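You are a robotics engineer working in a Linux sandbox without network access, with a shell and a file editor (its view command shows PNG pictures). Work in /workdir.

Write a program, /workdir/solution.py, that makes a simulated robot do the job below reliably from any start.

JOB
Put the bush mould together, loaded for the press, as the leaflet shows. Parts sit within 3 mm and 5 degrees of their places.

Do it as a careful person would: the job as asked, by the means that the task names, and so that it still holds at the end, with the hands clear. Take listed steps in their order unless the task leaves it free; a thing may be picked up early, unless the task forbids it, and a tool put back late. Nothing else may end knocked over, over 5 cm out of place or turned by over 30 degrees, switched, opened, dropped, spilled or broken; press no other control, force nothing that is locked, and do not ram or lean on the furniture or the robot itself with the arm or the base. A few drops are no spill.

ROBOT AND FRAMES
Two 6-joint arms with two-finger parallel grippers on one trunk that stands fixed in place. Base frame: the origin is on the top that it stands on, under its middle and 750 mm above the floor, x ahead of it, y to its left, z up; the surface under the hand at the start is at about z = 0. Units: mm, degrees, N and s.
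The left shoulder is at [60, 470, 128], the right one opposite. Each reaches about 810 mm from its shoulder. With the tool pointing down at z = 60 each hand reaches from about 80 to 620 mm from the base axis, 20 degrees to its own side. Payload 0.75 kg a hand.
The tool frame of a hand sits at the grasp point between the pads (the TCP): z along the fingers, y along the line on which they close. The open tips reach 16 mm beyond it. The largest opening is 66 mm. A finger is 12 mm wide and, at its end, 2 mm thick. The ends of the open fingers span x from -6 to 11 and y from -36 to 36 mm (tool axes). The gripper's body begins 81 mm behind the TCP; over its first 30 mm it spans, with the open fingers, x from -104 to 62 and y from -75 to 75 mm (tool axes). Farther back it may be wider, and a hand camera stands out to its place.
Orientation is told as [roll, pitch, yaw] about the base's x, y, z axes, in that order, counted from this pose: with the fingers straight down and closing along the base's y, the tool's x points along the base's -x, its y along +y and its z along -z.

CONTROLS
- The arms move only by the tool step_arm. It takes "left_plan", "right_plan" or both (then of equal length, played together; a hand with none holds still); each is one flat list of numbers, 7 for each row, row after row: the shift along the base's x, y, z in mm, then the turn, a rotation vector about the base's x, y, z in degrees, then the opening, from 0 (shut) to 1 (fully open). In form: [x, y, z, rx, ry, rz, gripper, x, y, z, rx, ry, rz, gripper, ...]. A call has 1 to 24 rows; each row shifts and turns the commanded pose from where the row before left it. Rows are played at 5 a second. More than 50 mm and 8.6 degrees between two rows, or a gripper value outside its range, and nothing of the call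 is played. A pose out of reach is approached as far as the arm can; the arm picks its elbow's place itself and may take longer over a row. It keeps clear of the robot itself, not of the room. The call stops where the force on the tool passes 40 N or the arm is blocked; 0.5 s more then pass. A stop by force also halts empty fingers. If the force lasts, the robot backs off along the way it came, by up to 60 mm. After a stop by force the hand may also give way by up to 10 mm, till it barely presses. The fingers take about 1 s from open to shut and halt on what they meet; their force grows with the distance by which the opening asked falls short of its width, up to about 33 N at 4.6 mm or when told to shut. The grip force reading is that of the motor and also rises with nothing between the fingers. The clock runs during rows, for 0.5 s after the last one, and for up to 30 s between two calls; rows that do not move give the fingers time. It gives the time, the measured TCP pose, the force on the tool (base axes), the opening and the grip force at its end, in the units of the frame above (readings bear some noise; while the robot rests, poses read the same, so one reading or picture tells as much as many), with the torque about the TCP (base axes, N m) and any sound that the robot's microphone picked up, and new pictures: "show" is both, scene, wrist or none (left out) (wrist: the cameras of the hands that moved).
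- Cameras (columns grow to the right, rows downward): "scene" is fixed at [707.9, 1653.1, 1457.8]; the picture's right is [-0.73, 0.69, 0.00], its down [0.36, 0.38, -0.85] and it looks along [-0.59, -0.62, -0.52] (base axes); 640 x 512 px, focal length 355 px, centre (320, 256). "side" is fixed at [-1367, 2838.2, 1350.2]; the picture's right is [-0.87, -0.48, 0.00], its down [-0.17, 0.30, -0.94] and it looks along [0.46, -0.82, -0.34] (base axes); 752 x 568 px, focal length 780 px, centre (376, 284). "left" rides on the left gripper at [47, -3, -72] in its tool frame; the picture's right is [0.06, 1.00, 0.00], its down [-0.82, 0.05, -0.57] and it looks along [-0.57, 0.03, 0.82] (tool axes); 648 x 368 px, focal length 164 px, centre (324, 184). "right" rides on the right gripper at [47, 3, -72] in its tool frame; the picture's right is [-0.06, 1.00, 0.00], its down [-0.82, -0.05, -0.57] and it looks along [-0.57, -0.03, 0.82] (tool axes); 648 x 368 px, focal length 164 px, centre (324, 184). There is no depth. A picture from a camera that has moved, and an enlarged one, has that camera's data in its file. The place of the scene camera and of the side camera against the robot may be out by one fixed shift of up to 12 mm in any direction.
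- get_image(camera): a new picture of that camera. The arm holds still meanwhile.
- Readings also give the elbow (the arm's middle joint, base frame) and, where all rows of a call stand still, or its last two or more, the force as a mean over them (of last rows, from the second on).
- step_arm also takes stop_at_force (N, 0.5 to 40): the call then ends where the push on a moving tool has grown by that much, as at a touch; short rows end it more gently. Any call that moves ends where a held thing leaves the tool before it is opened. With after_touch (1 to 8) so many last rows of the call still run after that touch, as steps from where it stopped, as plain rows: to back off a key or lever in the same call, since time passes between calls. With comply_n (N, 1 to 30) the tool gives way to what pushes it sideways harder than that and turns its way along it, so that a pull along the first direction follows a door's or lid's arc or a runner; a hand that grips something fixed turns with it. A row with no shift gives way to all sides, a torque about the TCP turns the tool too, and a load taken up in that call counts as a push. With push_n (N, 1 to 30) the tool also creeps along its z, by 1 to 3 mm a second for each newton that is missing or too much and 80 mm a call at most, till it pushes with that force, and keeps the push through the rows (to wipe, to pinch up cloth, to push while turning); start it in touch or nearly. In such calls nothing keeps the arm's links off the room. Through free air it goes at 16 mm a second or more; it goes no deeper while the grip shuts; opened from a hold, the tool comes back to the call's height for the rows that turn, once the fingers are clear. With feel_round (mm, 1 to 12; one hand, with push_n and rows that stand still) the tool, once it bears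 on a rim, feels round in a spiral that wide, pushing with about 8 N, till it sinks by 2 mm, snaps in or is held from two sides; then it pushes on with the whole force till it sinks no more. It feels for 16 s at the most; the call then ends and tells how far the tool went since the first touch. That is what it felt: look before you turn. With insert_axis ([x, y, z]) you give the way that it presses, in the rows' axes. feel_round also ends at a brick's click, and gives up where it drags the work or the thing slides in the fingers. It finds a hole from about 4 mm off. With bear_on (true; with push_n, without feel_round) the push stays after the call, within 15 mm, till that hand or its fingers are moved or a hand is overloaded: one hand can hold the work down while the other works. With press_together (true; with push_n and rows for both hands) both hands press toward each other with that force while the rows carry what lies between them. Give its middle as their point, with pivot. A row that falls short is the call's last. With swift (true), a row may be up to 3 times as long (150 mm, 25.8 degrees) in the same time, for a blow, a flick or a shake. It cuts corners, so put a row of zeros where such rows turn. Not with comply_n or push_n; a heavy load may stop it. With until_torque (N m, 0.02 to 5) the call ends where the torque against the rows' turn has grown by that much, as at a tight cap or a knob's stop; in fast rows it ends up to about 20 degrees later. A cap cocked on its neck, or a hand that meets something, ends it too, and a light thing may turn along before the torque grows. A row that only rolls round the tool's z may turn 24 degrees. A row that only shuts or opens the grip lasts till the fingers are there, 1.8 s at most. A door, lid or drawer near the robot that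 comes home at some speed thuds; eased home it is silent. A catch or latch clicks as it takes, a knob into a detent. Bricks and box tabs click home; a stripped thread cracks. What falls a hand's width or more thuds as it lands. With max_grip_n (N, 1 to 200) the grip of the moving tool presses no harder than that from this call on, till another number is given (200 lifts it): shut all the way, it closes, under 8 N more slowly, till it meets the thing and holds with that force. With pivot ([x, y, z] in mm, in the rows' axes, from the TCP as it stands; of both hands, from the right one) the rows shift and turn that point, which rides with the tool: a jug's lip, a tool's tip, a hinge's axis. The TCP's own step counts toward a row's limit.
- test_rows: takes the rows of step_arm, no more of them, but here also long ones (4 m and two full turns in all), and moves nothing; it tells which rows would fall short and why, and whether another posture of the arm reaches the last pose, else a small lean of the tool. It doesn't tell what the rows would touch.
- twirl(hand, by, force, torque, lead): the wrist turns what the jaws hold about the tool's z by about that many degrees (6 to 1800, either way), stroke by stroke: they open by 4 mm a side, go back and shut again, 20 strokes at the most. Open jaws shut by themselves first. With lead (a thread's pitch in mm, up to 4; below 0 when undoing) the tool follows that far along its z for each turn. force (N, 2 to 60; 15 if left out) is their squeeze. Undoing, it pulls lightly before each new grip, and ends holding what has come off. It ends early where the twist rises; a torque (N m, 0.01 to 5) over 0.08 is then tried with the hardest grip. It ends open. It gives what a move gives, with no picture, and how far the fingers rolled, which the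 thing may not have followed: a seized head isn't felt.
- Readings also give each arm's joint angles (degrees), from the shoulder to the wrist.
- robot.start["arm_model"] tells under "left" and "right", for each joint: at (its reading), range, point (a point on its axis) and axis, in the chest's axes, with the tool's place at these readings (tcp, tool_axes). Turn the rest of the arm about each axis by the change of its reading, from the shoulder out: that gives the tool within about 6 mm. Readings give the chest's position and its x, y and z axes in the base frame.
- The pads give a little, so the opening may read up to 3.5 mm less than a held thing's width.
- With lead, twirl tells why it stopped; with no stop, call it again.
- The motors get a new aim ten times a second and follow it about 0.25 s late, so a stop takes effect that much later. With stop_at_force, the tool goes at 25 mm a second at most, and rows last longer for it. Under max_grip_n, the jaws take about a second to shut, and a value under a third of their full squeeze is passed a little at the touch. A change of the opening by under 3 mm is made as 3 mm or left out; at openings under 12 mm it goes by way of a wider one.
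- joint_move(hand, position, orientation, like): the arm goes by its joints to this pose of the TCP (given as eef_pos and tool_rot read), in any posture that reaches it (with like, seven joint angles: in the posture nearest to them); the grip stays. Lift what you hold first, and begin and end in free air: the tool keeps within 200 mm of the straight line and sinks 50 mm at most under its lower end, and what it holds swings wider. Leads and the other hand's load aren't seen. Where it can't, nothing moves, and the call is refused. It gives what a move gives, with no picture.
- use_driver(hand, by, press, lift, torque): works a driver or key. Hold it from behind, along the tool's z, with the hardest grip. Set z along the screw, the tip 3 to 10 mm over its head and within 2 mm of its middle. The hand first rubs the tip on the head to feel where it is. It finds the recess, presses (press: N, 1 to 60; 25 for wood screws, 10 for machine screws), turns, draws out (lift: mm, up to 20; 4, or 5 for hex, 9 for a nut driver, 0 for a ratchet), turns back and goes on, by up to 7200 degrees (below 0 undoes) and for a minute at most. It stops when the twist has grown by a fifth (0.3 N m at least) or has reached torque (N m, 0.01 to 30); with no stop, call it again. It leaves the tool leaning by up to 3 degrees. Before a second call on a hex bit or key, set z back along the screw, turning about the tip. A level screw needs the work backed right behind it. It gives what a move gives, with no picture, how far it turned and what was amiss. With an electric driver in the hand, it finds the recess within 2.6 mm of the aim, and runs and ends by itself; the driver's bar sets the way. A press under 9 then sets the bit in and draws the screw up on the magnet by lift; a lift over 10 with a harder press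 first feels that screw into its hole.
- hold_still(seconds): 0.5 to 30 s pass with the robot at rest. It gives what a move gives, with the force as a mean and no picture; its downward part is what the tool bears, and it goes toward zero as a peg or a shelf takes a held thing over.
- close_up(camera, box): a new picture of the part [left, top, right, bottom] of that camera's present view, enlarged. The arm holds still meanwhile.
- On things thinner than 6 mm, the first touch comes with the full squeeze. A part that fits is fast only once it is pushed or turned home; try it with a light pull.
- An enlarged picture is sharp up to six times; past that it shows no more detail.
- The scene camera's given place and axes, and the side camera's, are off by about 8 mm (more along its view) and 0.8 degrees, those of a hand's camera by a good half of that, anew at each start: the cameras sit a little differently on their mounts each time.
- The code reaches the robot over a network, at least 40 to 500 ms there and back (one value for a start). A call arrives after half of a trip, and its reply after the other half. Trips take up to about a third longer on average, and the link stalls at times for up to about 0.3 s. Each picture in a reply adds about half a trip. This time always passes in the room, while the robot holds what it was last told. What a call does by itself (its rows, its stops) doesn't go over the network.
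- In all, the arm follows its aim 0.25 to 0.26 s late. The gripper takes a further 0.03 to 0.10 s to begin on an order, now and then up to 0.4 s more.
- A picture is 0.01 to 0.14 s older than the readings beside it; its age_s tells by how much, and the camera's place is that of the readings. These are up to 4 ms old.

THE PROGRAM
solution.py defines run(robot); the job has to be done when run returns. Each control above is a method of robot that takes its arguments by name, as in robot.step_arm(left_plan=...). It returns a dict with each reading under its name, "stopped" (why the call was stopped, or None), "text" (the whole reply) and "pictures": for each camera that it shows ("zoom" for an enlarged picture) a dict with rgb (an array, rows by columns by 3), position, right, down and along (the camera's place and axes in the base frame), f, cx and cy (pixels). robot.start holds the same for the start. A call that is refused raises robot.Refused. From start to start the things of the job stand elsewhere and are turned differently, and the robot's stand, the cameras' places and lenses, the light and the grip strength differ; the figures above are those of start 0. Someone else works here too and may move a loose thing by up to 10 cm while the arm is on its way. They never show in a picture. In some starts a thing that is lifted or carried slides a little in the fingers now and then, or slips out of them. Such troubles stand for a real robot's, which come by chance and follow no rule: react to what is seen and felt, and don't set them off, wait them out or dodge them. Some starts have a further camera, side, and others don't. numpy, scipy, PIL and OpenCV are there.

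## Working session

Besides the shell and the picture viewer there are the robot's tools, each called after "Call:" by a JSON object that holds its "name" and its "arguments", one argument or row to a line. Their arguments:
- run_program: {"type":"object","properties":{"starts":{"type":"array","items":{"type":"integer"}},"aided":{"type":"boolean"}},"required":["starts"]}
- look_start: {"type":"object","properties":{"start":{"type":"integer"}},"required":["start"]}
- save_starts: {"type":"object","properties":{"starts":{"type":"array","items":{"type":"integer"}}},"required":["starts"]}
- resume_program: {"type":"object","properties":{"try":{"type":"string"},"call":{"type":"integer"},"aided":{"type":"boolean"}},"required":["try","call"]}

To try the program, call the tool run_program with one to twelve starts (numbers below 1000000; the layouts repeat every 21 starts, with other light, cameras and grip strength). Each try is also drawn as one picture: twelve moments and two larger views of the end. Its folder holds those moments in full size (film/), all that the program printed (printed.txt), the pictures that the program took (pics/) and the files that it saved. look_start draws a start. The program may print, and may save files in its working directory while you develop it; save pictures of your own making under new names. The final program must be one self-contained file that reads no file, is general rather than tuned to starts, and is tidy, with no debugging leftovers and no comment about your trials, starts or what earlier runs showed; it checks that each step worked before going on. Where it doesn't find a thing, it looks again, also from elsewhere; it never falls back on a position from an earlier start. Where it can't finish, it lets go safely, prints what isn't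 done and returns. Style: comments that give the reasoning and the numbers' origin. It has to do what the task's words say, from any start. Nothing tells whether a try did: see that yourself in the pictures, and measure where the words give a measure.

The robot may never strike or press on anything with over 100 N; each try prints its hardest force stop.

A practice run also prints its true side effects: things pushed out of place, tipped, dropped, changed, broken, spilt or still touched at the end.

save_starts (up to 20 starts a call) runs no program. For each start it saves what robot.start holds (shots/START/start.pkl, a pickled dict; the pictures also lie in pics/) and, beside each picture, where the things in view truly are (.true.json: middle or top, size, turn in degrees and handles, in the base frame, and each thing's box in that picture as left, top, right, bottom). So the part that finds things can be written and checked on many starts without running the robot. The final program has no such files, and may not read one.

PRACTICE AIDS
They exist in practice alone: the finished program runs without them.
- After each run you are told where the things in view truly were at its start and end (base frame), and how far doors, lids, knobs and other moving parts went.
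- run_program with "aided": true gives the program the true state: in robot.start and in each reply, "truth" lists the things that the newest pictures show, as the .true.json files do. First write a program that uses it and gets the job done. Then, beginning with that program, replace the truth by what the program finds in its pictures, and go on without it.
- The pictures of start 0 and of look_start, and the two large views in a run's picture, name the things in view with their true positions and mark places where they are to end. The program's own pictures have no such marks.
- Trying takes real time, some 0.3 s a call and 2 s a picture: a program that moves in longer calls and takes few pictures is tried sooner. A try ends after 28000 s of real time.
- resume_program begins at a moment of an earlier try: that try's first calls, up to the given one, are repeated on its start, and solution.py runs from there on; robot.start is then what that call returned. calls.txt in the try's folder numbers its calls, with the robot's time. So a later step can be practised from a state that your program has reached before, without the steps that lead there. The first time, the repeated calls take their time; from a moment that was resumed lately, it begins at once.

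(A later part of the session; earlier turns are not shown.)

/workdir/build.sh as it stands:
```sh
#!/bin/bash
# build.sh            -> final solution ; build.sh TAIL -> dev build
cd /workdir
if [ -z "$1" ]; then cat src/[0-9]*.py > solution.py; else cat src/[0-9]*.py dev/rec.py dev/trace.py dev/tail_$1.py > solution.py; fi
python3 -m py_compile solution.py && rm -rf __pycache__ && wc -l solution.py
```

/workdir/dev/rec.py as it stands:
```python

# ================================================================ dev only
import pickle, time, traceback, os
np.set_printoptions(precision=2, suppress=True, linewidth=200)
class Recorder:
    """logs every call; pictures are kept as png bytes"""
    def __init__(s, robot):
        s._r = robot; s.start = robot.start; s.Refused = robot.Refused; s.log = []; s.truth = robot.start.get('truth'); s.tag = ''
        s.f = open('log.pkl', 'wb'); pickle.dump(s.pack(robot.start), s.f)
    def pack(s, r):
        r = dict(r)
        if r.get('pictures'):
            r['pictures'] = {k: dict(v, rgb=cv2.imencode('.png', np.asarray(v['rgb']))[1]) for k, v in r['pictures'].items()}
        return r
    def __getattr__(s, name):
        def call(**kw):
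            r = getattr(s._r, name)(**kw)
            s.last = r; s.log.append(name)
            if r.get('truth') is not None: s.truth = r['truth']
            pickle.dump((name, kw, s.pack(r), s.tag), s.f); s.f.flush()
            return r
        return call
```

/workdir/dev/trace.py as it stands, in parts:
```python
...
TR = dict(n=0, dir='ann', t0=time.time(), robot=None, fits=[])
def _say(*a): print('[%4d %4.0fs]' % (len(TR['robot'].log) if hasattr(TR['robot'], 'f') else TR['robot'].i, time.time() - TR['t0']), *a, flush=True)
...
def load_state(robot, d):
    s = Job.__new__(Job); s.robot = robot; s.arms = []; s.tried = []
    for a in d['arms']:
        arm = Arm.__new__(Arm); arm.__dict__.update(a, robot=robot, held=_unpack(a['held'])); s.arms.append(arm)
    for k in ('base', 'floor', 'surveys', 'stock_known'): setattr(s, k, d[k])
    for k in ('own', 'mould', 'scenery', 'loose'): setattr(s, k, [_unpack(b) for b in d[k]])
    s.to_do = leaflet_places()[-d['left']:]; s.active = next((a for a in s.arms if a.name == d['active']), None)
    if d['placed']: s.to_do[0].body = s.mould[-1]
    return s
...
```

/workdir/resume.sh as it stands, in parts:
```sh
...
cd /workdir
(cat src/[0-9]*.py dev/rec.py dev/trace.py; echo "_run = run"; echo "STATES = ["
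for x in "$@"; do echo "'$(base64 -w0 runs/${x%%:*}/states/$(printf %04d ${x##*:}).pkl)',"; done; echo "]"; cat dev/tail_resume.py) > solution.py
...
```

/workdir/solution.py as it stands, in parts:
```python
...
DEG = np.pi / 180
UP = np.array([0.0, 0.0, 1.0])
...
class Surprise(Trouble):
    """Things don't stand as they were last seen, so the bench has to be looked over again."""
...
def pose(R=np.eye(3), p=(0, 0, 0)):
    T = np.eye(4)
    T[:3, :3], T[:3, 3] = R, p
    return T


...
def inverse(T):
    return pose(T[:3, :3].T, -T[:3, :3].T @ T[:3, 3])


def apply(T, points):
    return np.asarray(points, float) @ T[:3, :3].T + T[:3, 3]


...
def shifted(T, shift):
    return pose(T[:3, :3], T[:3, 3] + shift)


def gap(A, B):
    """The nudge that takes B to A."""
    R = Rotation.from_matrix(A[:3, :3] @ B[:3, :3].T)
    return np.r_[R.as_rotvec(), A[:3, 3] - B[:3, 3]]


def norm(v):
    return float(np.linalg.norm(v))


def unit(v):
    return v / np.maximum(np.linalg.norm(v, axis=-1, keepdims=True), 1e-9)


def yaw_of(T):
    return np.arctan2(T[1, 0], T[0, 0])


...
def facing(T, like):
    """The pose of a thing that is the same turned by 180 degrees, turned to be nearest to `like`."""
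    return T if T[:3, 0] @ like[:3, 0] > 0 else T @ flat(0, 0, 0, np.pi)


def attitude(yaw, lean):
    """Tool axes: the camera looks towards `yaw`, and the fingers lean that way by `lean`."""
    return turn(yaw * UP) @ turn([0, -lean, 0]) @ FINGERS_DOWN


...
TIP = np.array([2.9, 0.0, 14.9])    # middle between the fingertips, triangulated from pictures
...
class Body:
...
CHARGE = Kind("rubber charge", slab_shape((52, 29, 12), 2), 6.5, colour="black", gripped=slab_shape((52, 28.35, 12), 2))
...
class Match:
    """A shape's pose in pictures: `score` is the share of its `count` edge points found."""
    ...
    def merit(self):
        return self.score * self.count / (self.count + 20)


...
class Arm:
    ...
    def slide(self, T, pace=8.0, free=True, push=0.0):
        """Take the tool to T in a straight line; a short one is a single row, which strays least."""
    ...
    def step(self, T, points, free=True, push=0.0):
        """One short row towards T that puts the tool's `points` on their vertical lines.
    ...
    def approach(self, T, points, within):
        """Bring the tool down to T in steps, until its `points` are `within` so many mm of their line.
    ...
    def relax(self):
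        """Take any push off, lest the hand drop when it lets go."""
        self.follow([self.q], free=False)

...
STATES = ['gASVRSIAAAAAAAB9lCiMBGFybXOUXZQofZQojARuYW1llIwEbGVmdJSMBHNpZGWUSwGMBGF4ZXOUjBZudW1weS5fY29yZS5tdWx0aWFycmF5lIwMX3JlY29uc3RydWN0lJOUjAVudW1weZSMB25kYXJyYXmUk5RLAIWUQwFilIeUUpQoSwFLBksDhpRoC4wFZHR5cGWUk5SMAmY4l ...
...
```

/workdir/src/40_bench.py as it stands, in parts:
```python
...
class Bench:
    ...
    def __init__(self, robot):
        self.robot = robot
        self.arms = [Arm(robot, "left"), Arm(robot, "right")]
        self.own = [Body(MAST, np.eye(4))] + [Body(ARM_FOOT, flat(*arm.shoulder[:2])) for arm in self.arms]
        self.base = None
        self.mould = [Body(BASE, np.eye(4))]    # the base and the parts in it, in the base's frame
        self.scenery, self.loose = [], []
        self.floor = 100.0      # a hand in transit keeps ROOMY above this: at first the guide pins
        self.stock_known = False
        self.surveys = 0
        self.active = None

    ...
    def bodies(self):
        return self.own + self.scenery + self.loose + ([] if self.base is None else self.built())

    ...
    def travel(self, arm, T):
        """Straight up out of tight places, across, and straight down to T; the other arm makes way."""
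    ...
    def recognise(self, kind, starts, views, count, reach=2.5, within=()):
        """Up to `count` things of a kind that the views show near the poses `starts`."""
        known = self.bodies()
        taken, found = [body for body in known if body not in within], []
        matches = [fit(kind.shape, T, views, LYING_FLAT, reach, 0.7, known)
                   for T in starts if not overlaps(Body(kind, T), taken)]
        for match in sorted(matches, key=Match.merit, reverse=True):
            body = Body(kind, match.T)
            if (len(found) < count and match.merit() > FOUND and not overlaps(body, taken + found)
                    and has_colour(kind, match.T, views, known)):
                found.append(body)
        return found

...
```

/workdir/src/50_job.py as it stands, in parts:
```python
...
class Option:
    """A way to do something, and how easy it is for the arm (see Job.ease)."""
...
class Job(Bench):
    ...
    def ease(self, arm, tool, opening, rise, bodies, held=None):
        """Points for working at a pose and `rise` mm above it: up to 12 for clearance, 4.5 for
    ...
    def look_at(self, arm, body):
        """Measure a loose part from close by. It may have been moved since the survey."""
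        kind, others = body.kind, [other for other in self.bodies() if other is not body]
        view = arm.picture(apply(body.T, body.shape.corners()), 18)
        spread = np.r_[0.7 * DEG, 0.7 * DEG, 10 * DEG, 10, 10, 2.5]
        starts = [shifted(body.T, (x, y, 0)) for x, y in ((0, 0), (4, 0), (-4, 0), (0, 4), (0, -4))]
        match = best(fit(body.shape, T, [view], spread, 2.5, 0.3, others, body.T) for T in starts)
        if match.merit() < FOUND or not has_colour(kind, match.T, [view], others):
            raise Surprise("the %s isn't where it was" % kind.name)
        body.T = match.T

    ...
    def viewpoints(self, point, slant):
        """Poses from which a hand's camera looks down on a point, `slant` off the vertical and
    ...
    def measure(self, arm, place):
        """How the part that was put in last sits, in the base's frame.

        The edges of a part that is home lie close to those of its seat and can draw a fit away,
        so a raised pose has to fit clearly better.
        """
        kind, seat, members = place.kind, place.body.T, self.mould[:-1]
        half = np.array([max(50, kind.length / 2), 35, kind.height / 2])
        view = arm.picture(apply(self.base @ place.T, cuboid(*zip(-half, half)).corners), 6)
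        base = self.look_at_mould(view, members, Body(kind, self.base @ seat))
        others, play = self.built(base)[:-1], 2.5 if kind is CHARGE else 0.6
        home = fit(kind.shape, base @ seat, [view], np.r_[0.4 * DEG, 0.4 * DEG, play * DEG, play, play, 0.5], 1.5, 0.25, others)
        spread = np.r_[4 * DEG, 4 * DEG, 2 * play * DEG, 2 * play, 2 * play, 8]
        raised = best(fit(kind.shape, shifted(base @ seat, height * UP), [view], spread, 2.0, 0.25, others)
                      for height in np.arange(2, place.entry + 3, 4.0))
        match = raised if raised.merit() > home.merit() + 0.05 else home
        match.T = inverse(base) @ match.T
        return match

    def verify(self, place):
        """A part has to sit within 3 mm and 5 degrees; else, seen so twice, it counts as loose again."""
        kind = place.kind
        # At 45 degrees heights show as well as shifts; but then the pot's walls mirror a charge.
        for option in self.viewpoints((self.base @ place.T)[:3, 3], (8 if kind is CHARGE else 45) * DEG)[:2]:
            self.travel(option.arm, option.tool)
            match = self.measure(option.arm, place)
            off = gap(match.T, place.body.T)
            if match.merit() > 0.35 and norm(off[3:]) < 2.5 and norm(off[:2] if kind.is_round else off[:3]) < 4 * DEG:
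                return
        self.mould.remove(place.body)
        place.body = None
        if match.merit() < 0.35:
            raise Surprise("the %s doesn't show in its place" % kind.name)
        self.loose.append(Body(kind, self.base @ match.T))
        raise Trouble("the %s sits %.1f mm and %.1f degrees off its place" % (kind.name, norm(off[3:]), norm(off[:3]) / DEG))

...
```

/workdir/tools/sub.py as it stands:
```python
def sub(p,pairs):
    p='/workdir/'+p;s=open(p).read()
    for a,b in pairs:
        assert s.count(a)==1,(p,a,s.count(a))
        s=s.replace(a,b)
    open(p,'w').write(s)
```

```bash
cd /workdir/tools; python3 - <<'E'
from sub import sub
sub('src/50_job.py',[
("""        The edges of a part that is home lie close to those of its seat and can draw a fit away,
        so a raised pose has to fit clearly better.
""","""        The edges of a part that is home lie close to those of its seat and can draw a fit away,
        so a raised pose has to fit clearly better: all the more in the pot, whose walls are dark.
"""),
("""        match = raised if raised.merit() > home.merit() + 0.05 else home
""","""        match = raised if raised.merit() > home.merit() + (0.17 if kind is CHARGE else 0.05) else home
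"""),
("""    def verify(self, place):
        \"\"\"A part has to sit within 3 mm and 5 degrees; else, seen so twice, it counts as loose again.\"\"\"
        kind = place.kind
        # At 45 degrees heights show as well as shifts; but then the pot's walls mirror a charge.
        for option in self.viewpoints((self.base @ place.T)[:3, 3], (8 if kind is CHARGE else 45) * DEG)[:2]:
            self.travel(option.arm, option.tool)
            match = self.measure(option.arm, place)
            off = gap(match.T, place.body.T)
            if match.merit() > 0.35 and norm(off[3:]) < 2.5 and norm(off[:2] if kind.is_round else off[:3]) < 4 * DEG:
                return
        self.mould.remove(place.body)
""","""    def drag(self, T, shift):
        \"\"\"Shift a charge that lies at T in the pot, with the shut fingertips pressed on its top.\"\"\"
        top, options = apply(T, CHARGE.height / 2 * UP), []
        for arm, yaw in itertools.product(self.arms, yaw_of(T) + np.arange(4) * 90 * DEG):
            tool = pose(attitude(yaw, 0), top - attitude(yaw, 0) @ TIP)
            options.append(Option(self.ease(arm, shifted(tool, 2 * UP), 0, 50, self.bodies()), arm=arm, tool=tool))
        for option in sorted(filter(None, options), key=lambda option: -option.ease)[:1]:
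            arm, tool = option.arm, option.tool
            arm.grip = 0
            self.travel(arm, shifted(tool, 30 * UP))
            arm.approach(shifted(tool, 4 * UP), [TIP], 1.5)
            arm.step(shifted(tool, -2 * UP), [TIP], False, 2)
            begin = arm.tool()
            for _ in range(6):      # the rubber's friction takes about 3 mm of lead
                if (arm.tool() - begin)[:3, 3] @ unit(shift) < norm(shift) - 0.5:
                    arm.step(shifted(arm.tool(), 3.5 * unit(shift)), [TIP], False, 2)
            arm.relax()
            arm.slide(shifted(arm.tool(), 25 * UP), free=False)

    def verify(self, place):
        \"\"\"A part has to sit within 3 mm and 5 degrees; else, seen so thrice, it counts as loose again.\"\"\"
        kind, in_pot = place.kind, False
        # At 45 degrees heights show as well as shifts; but then the pot's walls mirror a charge.
        options = self.viewpoints((self.base @ place.T)[:3, 3], (8 if kind is CHARGE else 45) * DEG)
        for option in options[:5 if kind is CHARGE else 3]:
            self.travel(option.arm, option.tool)
            match = self.measure(option.arm, place)
            off = gap(match.T, place.body.T)
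            if match.merit() < 0.35:
                continue
            if norm(off[3:]) < (2 if kind is CHARGE else 2.5) and norm(off[:2] if kind.is_round else off[:3]) < 4 * DEG:
                return
            if kind is CHARGE and abs(off[5]) < 2:
                in_pot = True
                self.drag(self.base @ match.T, -self.base[:3, :3] @ off[3:] * (1, 1, 0))
        if in_pot:      # where no fingers get it out again
            return print("A rubber charge may lie more than 3 mm off its place.")
        self.mould.remove(place.body)
"""),
("""            raise Surprise("the %s isn't where it was" % kind.name)
        body.T""","""            self.misses.append(body)
            raise Surprise("the %s isn't where it was" % kind.name)
        body.T"""),
])
sub('src/40_bench.py',[
("""        self.scenery, self.loose = [], []
        self.floor""","""        self.scenery, self.loose = [], []
        self.misses = []        # parts that a close look didn't find where a survey had them
        self.floor"""),
("""        for match in sorted(matches, key=Match.merit, reverse=True):
""","""        for match, miss in itertools.product(matches, self.misses):
            match.score -= 0.1 * (miss.kind is kind and norm((match.T - miss.T)[:3, 3]) < 8)
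        for match in sorted(matches, key=Match.merit, reverse=True):
"""),
])
sub('dev/trace.py',[("s.tried = []","s.tried = []; s.misses = []")])
E
cat > /workdir/dev/tail_drag.py <<'E'
def run(robot):
    robot = TR['robot'] = Recorder(robot); TR['t0'] = time.time()
    import base64
    job = load_state(robot, pickle.loads(base64.b64decode(STATES[0])))
    place = job.to_do[0]
    body = job.loose.pop()
    place.body = Body(CHARGE, facing(place.T, inverse(job.base) @ body.T)); job.mould.append(place.body)
    try:
        job.verify(place)
        for d in ((0, 2.8, 0), (2.5, -2.8, 0), (-2.5, 0, 0)):
            place.body.T = shifted(place.body.T, d); _say('new target', d)
            job.verify(place)
    except Exception: print(traceback.format_exc())
E
cd /workdir; (cat src/[0-9]*.py dev/rec.py dev/trace.py; echo "STATES = ['$(base64 -w0 runs/020_start2/states/0509.pkl)']"; cat dev/tail_drag.py) > solution.py; python3 -m py_compile solution.py
```

```text
(no output)
```

Call:
{"name": "resume_program", "arguments": {
  "try": "020_start2",
  "call": 509,
  "aided": true
}}

```text
start 2: the program ran to its end; ended at 1070 s after 106 calls; force stops 0; side effects: none; picture: runs/022_start2/film.png
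truly, at the start (base frame, mm): mould base middle [297.0, -41.0, 12.0], turned -95.0 degrees; guide pin middle [440.0, 102.0, 50.0], turned -91.0 degrees; guide pin middle [436.0, -106.0, 50.0], turned -91.0 degrees; core pin middle [243.0, 169.0, 20.0], turned 121.0 degrees; inner tube middle [165.0, 200.0, 12.0], turned 11.0 degrees; outer shell middle [150.0, -29.0, 12.0], turned 110.0 degrees; core pin middle [218.0, -17.0, 20.0], turned 61.0 degrees; inner tube middle [172.0, 315.0, 12.0], turned 89.0 degrees; outer shell middle [59.0, 184.0, 12.0], turned -143.0 degrees; core pin middle [424.0, -160.0, 20.0], turned 92.0 degrees; inner tube middle [207.0, 81.0, 12.0], turned 15.0 degrees; outer shell middle [439.0, 193.0, 12.0], turned 89.0 degrees; cavity plate middle [171.0, -194.0, 12.0], turned -79.0 degrees; pot plate middle [327.0, -310.0, 10.0], turned -113.0 degrees; rubber charge middle [506.0, 193.0, 6.0], turned -140.0 degrees; rubber charge middle [303.0, 176.0, 6.0], turned -97.0 degrees
truly, at the end (base frame, mm): mould base middle [297.0, -41.0, 12.0], turned -95.0 degrees; guide pin middle [305.0, 45.0, 51.0], turned -108.0 degrees; guide pin middle [290.0, -126.0, 51.0], turned -83.0 degrees; cavity plate middle [297.0, -40.0, 36.0], turned -95.0 degrees; pot plate middle [298.0, -40.0, 58.0], turned -95.0 degrees; rubber charge middle [506.0, 193.0, 6.0], turned -140.0 degrees; rubber charge middle [297.0, -68.0, 58.0], turned -95.0 degrees; plunger plate middle [442.0, -337.0, 11.0], turned 89.0 degrees; set button middle [235.0, 357.0, 6.0], turned -40.0 degrees; set button middle [235.0, 421.0, 6.0], turned -65.0 degrees; set button middle [301.0, 357.0, 6.0], turned -80.0 degrees; set button middle [301.0, 421.0, 6.0], turned -105.0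 degrees; set button middle [235.0, 485.0, 6.0], turned -90.0 degrees; pin block middle [439.0, -1.0, 10.0], turned -91.0 degrees; set button middle [301.0, 485.0, 6.0], turned -130.0 degrees; spacer ring middle [367.0, 404.0, 5.0], turned -90.0 degrees
]   SITS rubber charge [ 0.1 -0.  -0.1] deg [ 2.6 -2.   0. ] mm home 0.77 raised 0.79
[  73  276s]        #6 merits 0.79/447 0.78/279 0.77/96
[  76  281s]     step off 0.37 z 85.9 [ 0.   0.  -0.2] deg [ 0.4  0.1 -0. ] mm F [0.7 0.7 2.8] 
[  77  282s]     step off 0.58 z 81.5 [-0.  -0.   0.3] deg [-0.5 -0.3 -1.4] mm F [-1.1 -2.3  1.2] 
[  78  286s]     step off 0.30 z 79.6 [ 0.1 -0.   0.1] deg [-0.1  0.2  2.7] mm F [ 1.3  1.  12.9] (2,)
[  79  293s]     step off 2.16 z 79.7 [ 0.3 -0.2  0. ] deg [-1.8 -1.4  0.1] mm F [ 0.2 -0.6  8.2] (2,)
[  80  301s]     step off 2.72 z 79.6 [ 0.2 -0.1 -0. ] deg [-1.9 -2.  -0.1] mm F [-0.6 -1.   9.6] (2,)
[  81  309s]     step off 2.91 z 79.6 [ 0.2 -0.1 -0. ] deg [-2.1 -2.1  0. ] mm F [-1.3 -2.5  9.7] (2,)
[  82  318s]     step off 2.96 z 79.6 [ 0.1 -0.1 -0. ] deg [-2.  -2.3 -0. ] mm F [-0.3 -0.9 10.7] (2,)
A rubber charge may lie more than 3 mm off its place.
[  84  328s] new target (2.5, -2.8, 0)
[  86  332s]   SITS rubber charge [-0.1  0.6 -0. ] deg [ 1.8  3.9 13.3] mm home 0.56 raised 0.74
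[  86  332s]        #7 merits 0.69/403 0.76/238 0.74/96
[  88  335s]   SITS rubber charge [0.1 0.  0.1] deg [-1.1  1.6  0.1] mm home 0.77 raised 0.77
[  88  335s]        #8 merits 0.65/462 0.67/292 0.77/96
[  88  335s] new target (-2.5, 0, 0)
[  90  338s]   SITS rubber charge [0.  0.  0.1] deg [1.3 1.5 0. ] mm home 0.57 raised 0.58
[  90  338s]        #9 merits 0.69/413 0.76/244 0.57/100
[  93  342s]     step off 0.95 z 85.4 [-0.1  0.  -0.2] deg [ 0.  -0.9 -0.5] mm F [-0.5  1.2  1.9] 
[  94  343s]     step off 1.03 z 82.1 [-0.3  0.3 -0.2] deg [-0.3 -0.9 -0.8] mm F [-0.6 -1.   2.3] 
[  95  348s]     step off 0.54 z 79.7 [0.2 0.2 0.1] deg [0.2 0.5 2.8] mm F [-0.7 -0.1 14. ] (2,)
[  96  354s]     step off 3.47 z 79.9 [ 0.4  0.5 -0.1] deg [ 2.8 -2.3  0.3] mm F [-0.4 -2.1 10. ] (2,)
[  97  360s]     step off 3.29 z 80.1 [ 0.3  0.5 -0.1] deg [ 2.6 -2.3  0.1] mm F [-0.4 -3.   7.8] (2,)
[  98  366s]     step off 3.45 z 80.0 [ 0.4  0.5 -0.2] deg [ 2.7 -2.3 -0. ] mm F [ 0.1 -2.4  7.5] (2,)
[  99  371s]     step off 3.26 z 80.0 [ 0.3  0.5 -0.2] deg [ 2.6 -2.2  0. ] mm F [ 0.4 -2.5  8.7] (2,)
[ 100  378s]     step off 3.37 z 79.8 [ 0.3  0.5 -0.2] deg [ 2.7 -2.2 -0.2] mm F [-0.7 -2.6  7.9] (2,)
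[ 101  384s]     step off 3.28 z 79.9 [ 0.4  0.5 -0.2] deg [ 2.6 -2.3  0. ] mm F [-1.  -4.2  6.2] (2,)
[ 106  396s]   SITS rubber charge [ 0.  -0.  -0.1] deg [-0.8  1.7  0.2] mm home 0.75 raised 0.76
[ 106  396s]        #10 merits 0.67/454 0.64/289 0.75/96
```

```bash
cd /workdir; cut -c1-140 runs/022_start2/printed.txt | grep -v '#' | head -80
```

```text
[   2    3s]   SITS rubber charge [ 0.1 -0.  -0.6] deg [-2.9  0.9  0.1] mm home 0.70 raised 0.72
[   5    8s]     step off 0.45 z 84.4 [-0.2  0.2  0.2] deg [-0.2 -0.3 -1.6] mm F [ 0.  -0.3  1.5] 
[   6    9s]     step off 0.63 z 83.5 [ 0.2  0.2 -0.1] deg [ 0.7 -0.2  0.5] mm F [1.  2.  0.9] 
[   7   14s]     step off 0.68 z 79.8 [ 0.3  0.2 -0.1] deg [ 0.4 -0.7  2.8] mm F [ 0.7  2.2 13.6] (2,)
[   8   22s]     step off 3.41 z 79.8 [-0.   0.   0.1] deg [ 1.3  3.2 -0. ] mm F [3.  5.  6.8] (2,)
[   9   30s]     step off 2.62 z 79.6 [-0.2  0.2 -0. ] deg [ 0.8  2.6 -0.1] mm F [2.1 4.5 7.2] (2,)
[  10   39s]     step off 3.05 z 79.6 [-0.1  0.1  0.2] deg [ 1.1  2.9 -0. ] mm F [4.2 4.9 5.7] (2,)
[  11   49s]     step off 3.15 z 79.6 [-0.1  0.   0. ] deg [ 1.2  2.9 -0. ] mm F [2.4 3.9 6. ] (2,)
[  12   59s]     step off 2.55 z 79.3 [-0.2  0.2  0. ] deg [ 0.7  2.5 -0.2] mm F [2.7 4.2 6.4] (2,)
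[  13   69s]     step off 2.79 z 79.5 [-0.1  0.1  0.1] deg [1.1 2.6 0.2] mm F [2.3 5.1 6. ] (2,)
[  18   85s]   SITS rubber charge [ 0.   0.  -0.1] deg [-0.4 -0.4  0. ] mm home 0.76 raised 0.76
[  18   85s] new target (0, 2.8, 0)
[  20   88s]   SITS rubber charge [-6.2  0.8  0. ] deg [ 2.8 -2.  14.3] mm home 0.32 raised 0.67
[  22   91s]   SITS rubber charge [ 0.   0.  -0.2] deg [-0.3 -3.2  0.1] mm home 0.71 raised 0.68
[  25   97s]     step off 0.42 z 84.8 [0.1 0.  0.2] deg [-0.2 -0.4 -1.2] mm F [-1.2 -1.5  1. ] 
[  26   98s]     step off 0.63 z 83.4 [-0.1  0.1  0.1] deg [-0.3 -0.5  0.4] mm F [-0.3  1.7  2.3] 
[  27  103s]     step off 0.17 z 79.7 [0.1 0.1 0. ] deg [-0.1 -0.1  2.7] mm F [-0.3 -0.6 12.3] (2,)
[  28  109s]     step off 3.43 z 79.6 [ 0.1  0.1 -0.1] deg [-3.2  1.  -0.1] mm F [-3.3 -5.   6.5] (2,)
[  29  114s]     step off 3.38 z 79.7 [ 0.   0.  -0.1] deg [-3.3  0.6  0.1] mm F [-3.6 -3.9  5.7] (2,)
[  30  119s]     step off 3.48 z 79.6 [ 0.1  0.2 -0. ] deg [-3.4  0.7 -0. ] mm F [-3.2 -2.6  6.8] (2,)
[  31  125s]     step off 3.42 z 79.6 [ 0. -0. -0.] deg [-3.4  0.6  0. ] mm F [-2.1 -3.   6.3] (2,)
[  32  130s]     step off 3.41 z 79.7 [ 0. -0. -0.] deg [-3.3  0.8  0. ] mm F [-1.9 -3.   7. ] (2,)
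[  33  135s]     step off 3.33 z 79.7 [ 0.  -0.  -0.1] deg [-3.3  0.6  0.1] mm F [-2.8 -2.1  7.1] (2,)
[  38  148s]   SITS rubber charge [ 0.1  0.  -0.4] deg [-0.9 -2.4 -0.3] mm home 0.80 raised 0.82
[  42  155s]     step off 1.37 z 83.9 [-0.4  0.5 -0.2] deg [-0.7 -1.  -1.8] mm F [-0.1 -1.7  0.9] 
[  43  155s]     step off 1.61 z 83.1 [ 0.3  0.2 -0.2] deg [1.4 0.8 0.4] mm F [0.1 1.6 2.1] 
[  44  156s]     step off 0.39 z 81.1 [0.1 0.4 0.2] deg [ 0.2 -0.4 -1.6] mm F [-0.6  0.   1.2] 
[  45  161s]     step off 0.32 z 79.6 [0.2 0.5 0. ] deg [ 0.4 -0.1  2.9] mm F [-1.  -0.1  8.3] (2,)
[  46  166s]     step off 3.53 z 79.8 [0.1 0.1 0. ] deg [-3.2  1.5  0.2] mm F [-3.4 -4.3  3.9] (2,)
[  47  172s]     step off 3.45 z 79.8 [0.1 0.2 0.2] deg [-3.1  1.4  0. ] mm F [-3.2 -3.9  3.6] (2,)
[  48  177s]     step off 3.51 z 79.8 [-0.  0.  0.] deg [-3.2  1.5  0. ] mm F [-2.3 -3.2  3.7] (2,)
[  49  183s]     step off 3.43 z 79.8 [ 0. -0. -0.] deg [-3.1  1.4  0. ] mm F [-3.2 -3.8  3.9] (2,)
[  50  188s]     step off 3.49 z 79.7 [-0.  0.  0.] deg [-3.2  1.5 -0.1] mm F [-3.3 -2.3  4.9] (2,)
[  51  193s]     step off 3.46 z 79.7 [ 0. -0. -0.] deg [-3.1  1.5  0. ] mm F [-2.5 -2.4  4.6] (2,)
[  56  207s]   SITS rubber charge [ 0.1  0.  -0.2] deg [-1.1 -1.9  0.1] mm home 0.66 raised 0.72
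[  60  213s]     step off 0.79 z 85.5 [-0.1 -0.1 -0. ] deg [-0.8  0.2 -0.5] mm F [0.3 1.8 2. ] 
[  61  214s]     step off 0.47 z 83.0 [-0.  -0.3  0. ] deg [-0.1  0.5 -0. ] mm F [1.1 0.8 3. ] 
[  62  217s]     step off 0.53 z 79.4 [-0.2 -0.4  0.1] deg [ 0.3 -0.2  2.4] mm F [ 0.3  0.6 11.2] (2,)
[  63  224s]     step off 3.25 z 79.6 [-0.4 -0.4  0.1] deg [-3.   1.5  0.2] mm F [-1.7 -0.2  4.7] (2,)
[  64  231s]     step off 3.31 z 79.5 [-0.4 -0.5  0.1] deg [-3.   1.7 -0.1] mm F [-0.2  1.3  5.2] (2,)
[  65  238s]     step off 2.95 z 79.7 [-0.6 -0.4  0.4] deg [-3.   0.9  0.3] mm F [-2.1 -0.5  3.8] (2,)
[  66  246s]     step off 3.14 z 79.8 [-0.6 -0.4  0.2] deg [-3.2  0.9  0. ] mm F [0.4 2.7 6.5] (2,)
[  67  253s]     step off 3.46 z 79.7 [-0.3 -0.5  0.2] deg [-3.  2. -0.] mm F [0.9 4.8 5.1] (2,)
[  68  260s]     step off 3.21 z 79.7 [-0.3 -0.5  0.2] deg [-2.9  1.8 -0. ] mm F [1.2 4.5 6.5] (2,)
[  73  276s]   SITS rubber charge [ 0.1 -0.  -0.1] deg [ 2.6 -2.   0. ] mm home 0.77 raised 0.79
[  76  281s]     step off 0.37 z 85.9 [ 0.   0.  -0.2] deg [ 0.4  0.1 -0. ] mm F [0.7 0.7 2.8] 
[  77  282s]     step off 0.58 z 81.5 [-0.  -0.   0.3] deg [-0.5 -0.3 -1.4] mm F [-1.1 -2.3  1.2] 
[  78  286s]     step off 0.30 z 79.6 [ 0.1 -0.   0.1] deg [-0.1  0.2  2.7] mm F [ 1.3  1.  12.9] (2,)
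[  79  293s]     step off 2.16 z 79.7 [ 0.3 -0.2  0. ] deg [-1.8 -1.4  0.1] mm F [ 0.2 -0.6  8.2] (2,)
[  80  301s]     step off 2.72 z 79.6 [ 0.2 -0.1 -0. ] deg [-1.9 -2.  -0.1] mm F [-0.6 -1.   9.6] (2,)
[  81  309s]     step off 2.91 z 79.6 [ 0.2 -0.1 -0. ] deg [-2.1 -2.1  0. ] mm F [-1.3 -2.5  9.7] (2,)
[  82  318s]     step off 2.96 z 79.6 [ 0.1 -0.1 -0. ] deg [-2.  -2.3 -0. ] mm F [-0.3 -0.9 10.7] (2,)
A rubber charge may lie more than 3 mm off its place.
[  84  328s] new target (2.5, -2.8, 0)
[  86  332s]   SITS rubber charge [-0.1  0.6 -0. ] deg [ 1.8  3.9 13.3] mm home 0.56 raised 0.74
[  88  335s]   SITS rubber charge [0.1 0.  0.1] deg [-1.1  1.6  0.1] mm home 0.77 raised 0.77
[  88  335s] new target (-2.5, 0, 0)
[  90  338s]   SITS rubber charge [0.  0.  0.1] deg [1.3 1.5 0. ] mm home 0.57 raised 0.58
[  93  342s]     step off 0.95 z 85.4 [-0.1  0.  -0.2] deg [ 0.  -0.9 -0.5] mm F [-0.5  1.2  1.9] 
[  94  343s]     step off 1.03 z 82.1 [-0.3  0.3 -0.2] deg [-0.3 -0.9 -0.8] mm F [-0.6 -1.   2.3] 
[  95  348s]     step off 0.54 z 79.7 [0.2 0.2 0.1] deg [0.2 0.5 2.8] mm F [-0.7 -0.1 14. ] (2,)
[  96  354s]     step off 3.47 z 79.9 [ 0.4  0.5 -0.1] deg [ 2.8 -2.3  0.3] mm F [-0.4 -2.1 10. ] (2,)
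[  97  360s]     step off 3.29 z 80.1 [ 0.3  0.5 -0.1] deg [ 2.6 -2.3  0.1] mm F [-0.4 -3.   7.8] (2,)
[  98  366s]     step off 3.45 z 80.0 [ 0.4  0.5 -0.2] deg [ 2.7 -2.3 -0. ] mm F [ 0.1 -2.4  7.5] (2,)
[  99  371s]     step off 3.26 z 80.0 [ 0.3  0.5 -0.2] deg [ 2.6 -2.2  0. ] mm F [ 0.4 -2.5  8.7] (2,)
[ 100  378s]     step off 3.37 z 79.8 [ 0.3  0.5 -0.2] deg [ 2.7 -2.2 -0.2] mm F [-0.7 -2.6  7.9] (2,)
[ 101  384s]     step off 3.28 z 79.9 [ 0.4  0.5 -0.2] deg [ 2.6 -2.3  0. ] mm F [-1.  -4.2  6.2] (2,)
[ 106  396s]   SITS rubber charge [ 0.  -0.  -0.1] deg [-0.8  1.7  0.2] mm home 0.75 raised 0.76
```

```bash
cd /workdir/tools; python3 - <<'E'
from sub import sub
sub('src/50_job.py',[
("""            for _ in range(6):      # the rubber's friction takes about 3 mm of lead
                if (arm.tool() - begin)[:3, 3] @ unit(shift) < norm(shift) - 0.5:
                    arm.step(shifted(arm.tool(), 3.5 * unit(shift)), [TIP], False, 2)
""","""            for lead in range(3, 9):    # the soft wrist pulls with about 1 N for each mm of lead
                if (arm.tool() - begin)[:3, 3] @ unit(shift) < norm(shift) - 0.5:
                    arm.step(shifted(arm.tool(), lead * unit(shift)), [TIP], False, 2)
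"""),
])
E
cd ..; ./build.sh job
```

```text
1898 solution.py
```

Call:
{"name": "run_program", "arguments": {
  "starts": [0,4,6,9,10,11,13,15,16,17,18,19],
  "aided": true
}}

```text
start 0: the program ran to its end; ended at 993 s after 553 calls; force stops 0; side effects: none; picture: runs/023_start0/film.png
truly, at the start (base frame, mm): mould base middle [268.0, -50.0, 12.0], turned -80.0 degrees; guide pin middle [410.0, 88.0, 50.0], turned -94.0 degrees; guide pin middle [396.0, -119.0, 50.0], turned -94.0 degrees; core pin middle [470.0, -133.0, 20.0], turned -92.0 degrees; inner tube middle [340.0, 299.0, 12.0], turned -71.0 degrees; outer shell middle [485.0, 271.0, 12.0], turned -179.0 degrees; inner tube middle [297.0, 267.0, 12.0], turned -11.0 degrees; outer shell middle [276.0, 205.0, 12.0], turned 104.0 degrees; core pin middle [139.0, -224.0, 20.0], turned 111.0 degrees; inner tube middle [245.0, 309.0, 12.0], turned 106.0 degrees; outer shell middle [151.0, 333.0, 12.0], turned 77.0 degrees; cavity plate middle [136.0, -80.0, 12.0], turned -77.0 degrees; pot plate middle [337.0, -285.0, 10.0], turned -90.0 degrees; rubber charge middle [354.0, 251.0, 6.0], turned 177.0 degrees; rubber charge middle [366.0, 162.0, 6.0], turned -98.0 degrees; plunger plate middle [439.0, -367.0, 11.0], turned 101.0 degrees
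truly, at the end (base frame, mm): mould base middle [268.0, -50.0, 12.0], turned -80.0 degrees; guide pin middle [252.0, 34.0, 51.0], turned -117.0 degrees; guide pin middle [283.0, -135.0, 51.0], turned -90.0 degrees; inner tube middle [259.0, -3.0, 36.0], turned -93.0 degrees; outer shell middle [275.0, -96.0, 36.0], turned 144.0 degrees; core pin middle [259.0, -3.0, 27.0], turned 110.0 degrees; inner tube middle [268.0, -50.0, 36.0], turned -50.0 degrees; outer shell middle [267.0, -50.0, 36.0], turned 93.0 degrees; inner tube middle [276.0, -96.0, 36.0], turned 70.0 degrees; outer shell middle [259.0, -4.0, 36.0], turned 16.0 degrees; cavity plate middle [267.0, -50.0, 36.0], turned -80.0 degrees; pot plate middle [267.0, -51.0, 58.0], turned -80.0 degrees; rubber charge middle [273.0, -78.0, 58.0], turned 100.0 degrees; rubber charge middle [262.0, -22.0, 58.0], turned -80.0 degrees; plunger plate middle [267.0, -51.0, 75.0], turned 101.0 degrees; set button middle [235.0, 357.0, 6.0], turned -40.0 degrees
83 0.66/158 0.73/98 [ 67.  40.  53.   2.  87. -13.]
[ 515 1173s]     step off 0.91 z 90.7 [ 0.2  0.1 -0. ] deg [ 0.8 -0.5  0.8] mm F [0.  1.1 1.7] 
[ 516 1174s]     step off 0.29 z 86.4 [ 0.4  0.2 -0. ] deg [-0.1  0.1 -0.5] mm F [ 1.  -1.5  1.8] 
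[ 519 1183s]     travel off [-0.6 -0.2  0.4] deg [0.5 1.5 7.6] mm
[ 520 1185s]   SITS rubber charge [-0.   0.  -0.1] deg [-0.7  0.1  0. ] mm home 0.82 raised 0.78
[ 520 1185s]        #47 merits 0.76/577 0.75/291 0.82/96
[ 520 1185s] PLAN plunger plate 0.0 right from [ 433. -370.] ease 21.0/21.1 lean 0 
[ 524 1193s]   look [ 0.4 -0.  -0.2] deg [-0.   2.8 -0.7] mm #48 merits 0.79/165
[ 526 1195s]     step off 0.79 z 43.2 [ 0.  -0.2  0.2] deg [-0.1  0.8 -0.4] mm F [-1.1  0.2  1.7] 
[ 527 1196s]     step off 1.10 z 41.3 [-0.4 -0.1  0.2] deg [-0.4 -0.9  0.6] mm F [ 0.8 -0.6  1.9] 
[ 529 1198s]     step off 1.26 z 21.3 [-0.4  0.1 -0. ] deg [-0.7 -0.9 -0.7] mm F [2.2 0.4 1.4] 
[ 530 1199s]     step off 0.74 z 20.5 [0.1 0.  0.1] deg [-0.6  0.4 -1.5] mm F [ 0.2 -0.5  2.5] 
[ 531 1200s]   picked: opening 55.7 off [ 0.   0.1 -0. ] deg [ 0.7 -0.  -1.6] mm
[ 534 1208s]   in hand [ 0.1  0.1 -0. ] deg [ 0.4 -0.  -1. ] mm
[ 534 1209s]   aim: base [0.2 0.  0.2] deg [-0.5  0.3 -1.1] mm #49 merits 0.78/155 0.78/525 [ 81.  11.  89.  -4.  77. -19.]
[ 537 1215s]     step off 0.97 z 107.0 [ 0.   0.4 -0.1] deg [-0.6  0.1 -0.2] mm F [-1.7 -2.  -3. ] 
[ 538 1216s]     step off 0.56 z 105.0 [-0.2  0.2 -0. ] deg [ 0.2 -0.5  0.9] mm F [-0.4  1.4 -1.6] 
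[ 539 1221s]     step off 1.09 z 100.6 [ 0.3 -0.   0.2] deg [0.6 0.5 1.4] mm F [-0.6 -0.6  3. ] (0,)
[ 540 1228s]     step off 1.04 z 99.7 [ 0.3 -0.  -0. ] deg [0.6 0.7 1.6] mm F [0.2 1.  1.2] (np.int64(0),)
[ 541 1237s]     step off 1.34 z 91.9 [-0.   0.4 -0.2] deg [-0.9 -0.2 -5.2] mm F [-0.9  0.  -1.3] (np.int64(4),)
[ 541 1237s]   enter: True
[ 542 1247s]     slide z 85.1 [ 0.3 -0.2  0.2] deg [-0.2  0.5  1.9] mm F [0.6 1.8 2.9] (0,)
[ 543 1255s]     slide z 85.1 [ 0.3 -0.1  0. ] deg [-0.4  0.4  2. ] mm F [-2.6 -4.4 -3. ] (0,)
[ 544 1262s]     slide z 84.9 [ 0.2 -0.1  0. ] deg [-0.4  0.5  1.8] mm F [-3.  -4.1  0.6] (4,)
[ 545 1270s]     slide z 83.3 [ 0.3 -0.1  0.1] deg [-0.2  0.4  0.1] mm F [ 1.2  2.7 14.8] (8,)
[ 545 1270s]   lower: True [ 0.3 -0.1  0.1] deg [-0.7  0.3  0.1] mm F [ 1.2  2.7 14.8]
[ 550 1288s]   SITS plunger plate [-0.6 -0.   0.6] deg [ 0.1  0.1 -0. ] mm home 0.85 raised 0.85
[ 550 1288s]        #50 merits 0.55/497 0.85/247
The mould is together and loaded.
[ 553 1294s] end

start 4: the program ran to its end; ended at 1884 s after 891 calls; force stops 0; side effects: none; picture: runs/023_start4/film.png
truly, at the start (base frame, mm): mould base middle [242.0, 5.0, 12.0], turned -84.0 degrees; guide pin middle [406.0, 111.0, 50.0], turned -92.0 degrees; guide pin middle [397.0, -97.0, 50.0], turned -92.0 degrees; core pin middle [237.0, 155.0, 20.0], turned -12.0 degrees; inner tube middle [162.0, 257.0, 12.0], turned -78.0 degrees; outer shell middle [11.0, 126.0, 12.0], turned -148.0 degrees; core pin middle [311.0, 209.0, 20.0], turned 98.0 degrees; inner tube middle [81.0, 18.0, 12.0], turned -87.0 degrees; outer shell middle [346.0, 357.0, 12.0], turned 122.0 degrees; core pin middle [154.0, -14.0, 20.0], turned 13.0 degrees; inner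 tube middle [265.0, 228.0, 12.0], turned -139.0 degrees; outer shell middle [374.0, 188.0, 12.0], turned 175.0 degrees; cavity plate middle [74.0, -236.0, 12.0], turned -44.0 degrees; pot plate middle [253.0, -283.0, 10.0], turned -90.0 degrees; rubber charge middle [101.0, 145.0, 6.0], turned -116.0 degrees; rubber charge middle [461.0, 262.0, 6.0], turned 96.0 degrees
truly, at the end (base frame, mm): mould base middle [242.0, 5.0, 12.0], turned -84.0 degrees; guide pin middle [233.0, 90.0, 51.0], turned -96.0 degrees; guide pin middle [252.0, -81.0, 51.0], turned -72.0 degrees; core pin middle [237.0, 52.0, 27.0], turned -28.0 degrees; inner tube middle [247.0, -42.0, 36.0], turned -102.0 degrees; outer shell middle [-66.0, 119.0, 12.0], turned -148.0 degrees; core pin middle [247.0, -42.0, 27.0], turned 60.0 degrees; inner tube middle [237.0, 52.0, 36.0], turned -155.0 degrees; outer shell middle [247.0, -42.0, 36.0], turned 61.0 degrees; core pin middle [242.0, 5.0, 27.0], turned 4.0 degrees; inner tube middle [242.0, 5.0, 36.0], turned -160.0 degrees; outer shell middle [243.0, 4.0, 36.0], turned 154.0 degrees; cavity plate middle [242.0, 4.0, 36.0], turned -84.0 degrees; pot plate middle [253.0, -283.0, 10.0], turned -90.0 degrees; rubber charge middle [101.0, 145.0, 6.0], turned -116.0 degrees; rubber charge middle [461.0, 262.0, 6.0], turned 96.0 degrees
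]), ('rubber charge', [463, 263, 6]), ('rubber charge', [103, 146, 7])]
[ 738 2622s] stock: missing ['outer shell'] [244.7   5.3] [('pin block', [404, 8, 11]), ('leaflet', [457, -9, 2]), ('leaflet', [447, 728, 1]), ('pot plate', [255, -282, 11]), ('plunger plate', [386, -273, 11]), ('rubber charge', [464, 263, 6]), ('rubber charge', [103, 146, 7])]
[ 738 2622s]   ! plan no outer shell is in sight 
[ 738 2622s]   ! fill no outer shell is in sight 
Trying again: no outer shell is in sight.
[ 763 2705s] stock: missing ['outer shell'] [244.5   5.3] [('pin block', [404, 8, 10]), ('leaflet', [457, -9, 2]), ('pot plate', [255, -282, 10]), ('plunger plate', [386, -273, 10]), ('rubber charge', [103, 146, 6]), ('rubber charge', [464, 264, 5])]
[ 788 2809s] stock: missing ['outer shell'] [244.7   5.3] [('pin block', [405, 8, 11]), ('leaflet', [457, -9, 3]), ('leaflet', [447, 728, 1]), ('pot plate', [256, -282, 10]), ('plunger plate', [387, -273, 11]), ('rubber charge', [464, 263, 6]), ('rubber charge', [103, 146, 7])]
[ 813 2931s] stock: missing ['outer shell'] [244.7   5.3] [('pin block', [404, 8, 11]), ('leaflet', [457, -9, 2]), ('leaflet', [447, 728, 1]), ('pot plate', [255, -282, 11]), ('plunger plate', [386, -273, 11]), ('rubber charge', [103, 146, 7]), ('rubber charge', [464, 263, 6])]
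[ 813 2931s]   ! plan no outer shell is in sight 
[ 813 2931s]   ! fill no outer shell is in sight 
Trying again: no outer shell is in sight.
[ 838 3005s] stock: missing ['outer shell'] [244.6   5.5] [('pin block', [404, 8, 10]), ('leaflet', [457, -10, 2]), ('pot plate', [255, -282, 10]), ('plunger plate', [386, -273, 11]), ('rubber charge', [464, 264, 5]), ('rubber charge', [103, 146, 6])]
[ 863 3098s] stock: missing ['outer shell'] [244.8   5.5] [('pin block', [404, 8, 11]), ('leaflet', [457, -10, 3]), ('leaflet', [446, 729, 1]), ('pot plate', [255, -282, 11]), ('plunger plate', [386, -273, 11]), ('rubber charge', [463, 263, 6]), ('rubber charge', [103, 146, 7])]
[ 888 3220s] stock: missing ['outer shell'] [244.7   5.4] [('pin block', [404, 8, 11]), ('leaflet', [457, -9, 3]), ('leaflet', [447, 718, 1]), ('pot plate', [255, -282, 11]), ('plunger plate', [386, -273, 11]), ('rubber charge', [464, 263, 6]), ('rubber charge', [103, 146, 7])]
[ 888 3220s]   ! plan no outer shell is in sight 
[ 888 3220s]   ! fill no outer shell is in sight 
Stopping, as no outer shell is in sight. Not in the mould: outer shell, pot plate, rubber charge, rubber charge, plunger plate.
[ 891 3242s] end

start 6: the program ran to its end; ended at 1014 s after 568 calls; force stops 0; side effects: none; picture: runs/023_start6/film.png
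truly, at the start (base frame, mm): mould base middle [301.0, -14.0, 12.0], turned -95.0 degrees; guide pin middle [441.0, 96.0, 50.0], turned -84.0 degrees; guide pin middle [461.0, -111.0, 50.0], turned -84.0 degrees; core pin middle [337.0, -165.0, 20.0], turned 148.0 degrees; inner tube middle [169.0, -20.0, 12.0], turned -11.0 degrees; outer shell middle [569.0, 230.0, 12.0], turned 18.0 degrees; core pin middle [224.0, 179.0, 20.0], turned 43.0 degrees; inner tube middle [349.0, 215.0, 12.0], turned 17.0 degrees; outer shell middle [425.0, 199.0, 12.0], turned 121.0 degrees; core pin middle [167.0, -60.0, 20.0], turned 121.0 degrees; inner tube middle [351.0, 287.0, 12.0], turned 37.0 degrees; outer shell middle [86.0, 148.0, 12.0], turned 71.0 degrees; cavity plate middle [172.0, -240.0, 12.0], turned 149.0 degrees; pot plate middle [331.0, -304.0, 10.0], turned -94.0 degrees; rubber charge middle [109.0, 30.0, 6.0], turned 118.0 degrees; rubber charge middle [294.0, 180.0, 6.0], turned -103.0 degrees
truly, at the end (base frame, mm): mould base middle [301.0, -14.0, 12.0], turned -95.0 degrees; guide pin middle [307.0, 71.0, 51.0], turned -103.0 degrees; guide pin middle [294.0, -100.0, 51.0], turned -71.0 degrees; core pin middle [304.0, 33.0, 27.0], turned -173.0 degrees; inner tube middle [297.0, -61.0, 36.0], turned -1.0 degrees; outer shell middle [304.0, 33.0, 36.0], turned -78.0 degrees; core pin middle [297.0, -61.0, 27.0], turned -6.0 degrees; inner tube middle [301.0, -14.0, 36.0], turned 114.0 degrees; outer shell middle [300.0, -15.0, 36.0], turned 100.0 degrees; core pin middle [301.0, -14.0, 27.0], turned 97.0 degrees; inner tube middle [304.0, 33.0, 36.0], turned -29.0 degrees; outer shell middle [297.0, -61.0, 36.0], turned 59.0 degrees; cavity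 plate middle [300.0, -14.0, 36.0], turned 86.0 degrees; pot plate middle [301.0, -14.0, 58.0], turned -94.0 degrees; rubber charge middle [304.0, 14.0, 58.0], turned 86.0 degrees; rubber charge middle [299.0, -43.0, 58.0], turned -94.0 degrees
3  0.9  0.1] mm home 0.70 raised 0.66
[ 532 1180s]        #50 merits 0.69/557 0.82/284 0.70/101
[ 532 1180s] PLAN plunger plate 0.0 right from [ 432. -299.] ease 20.9/20.9 lean 0 
[ 535 1187s]   look [ 0.1 -0.1  0. ] deg [ 0.8  1.4 -1.5] mm #51 merits 0.79/165
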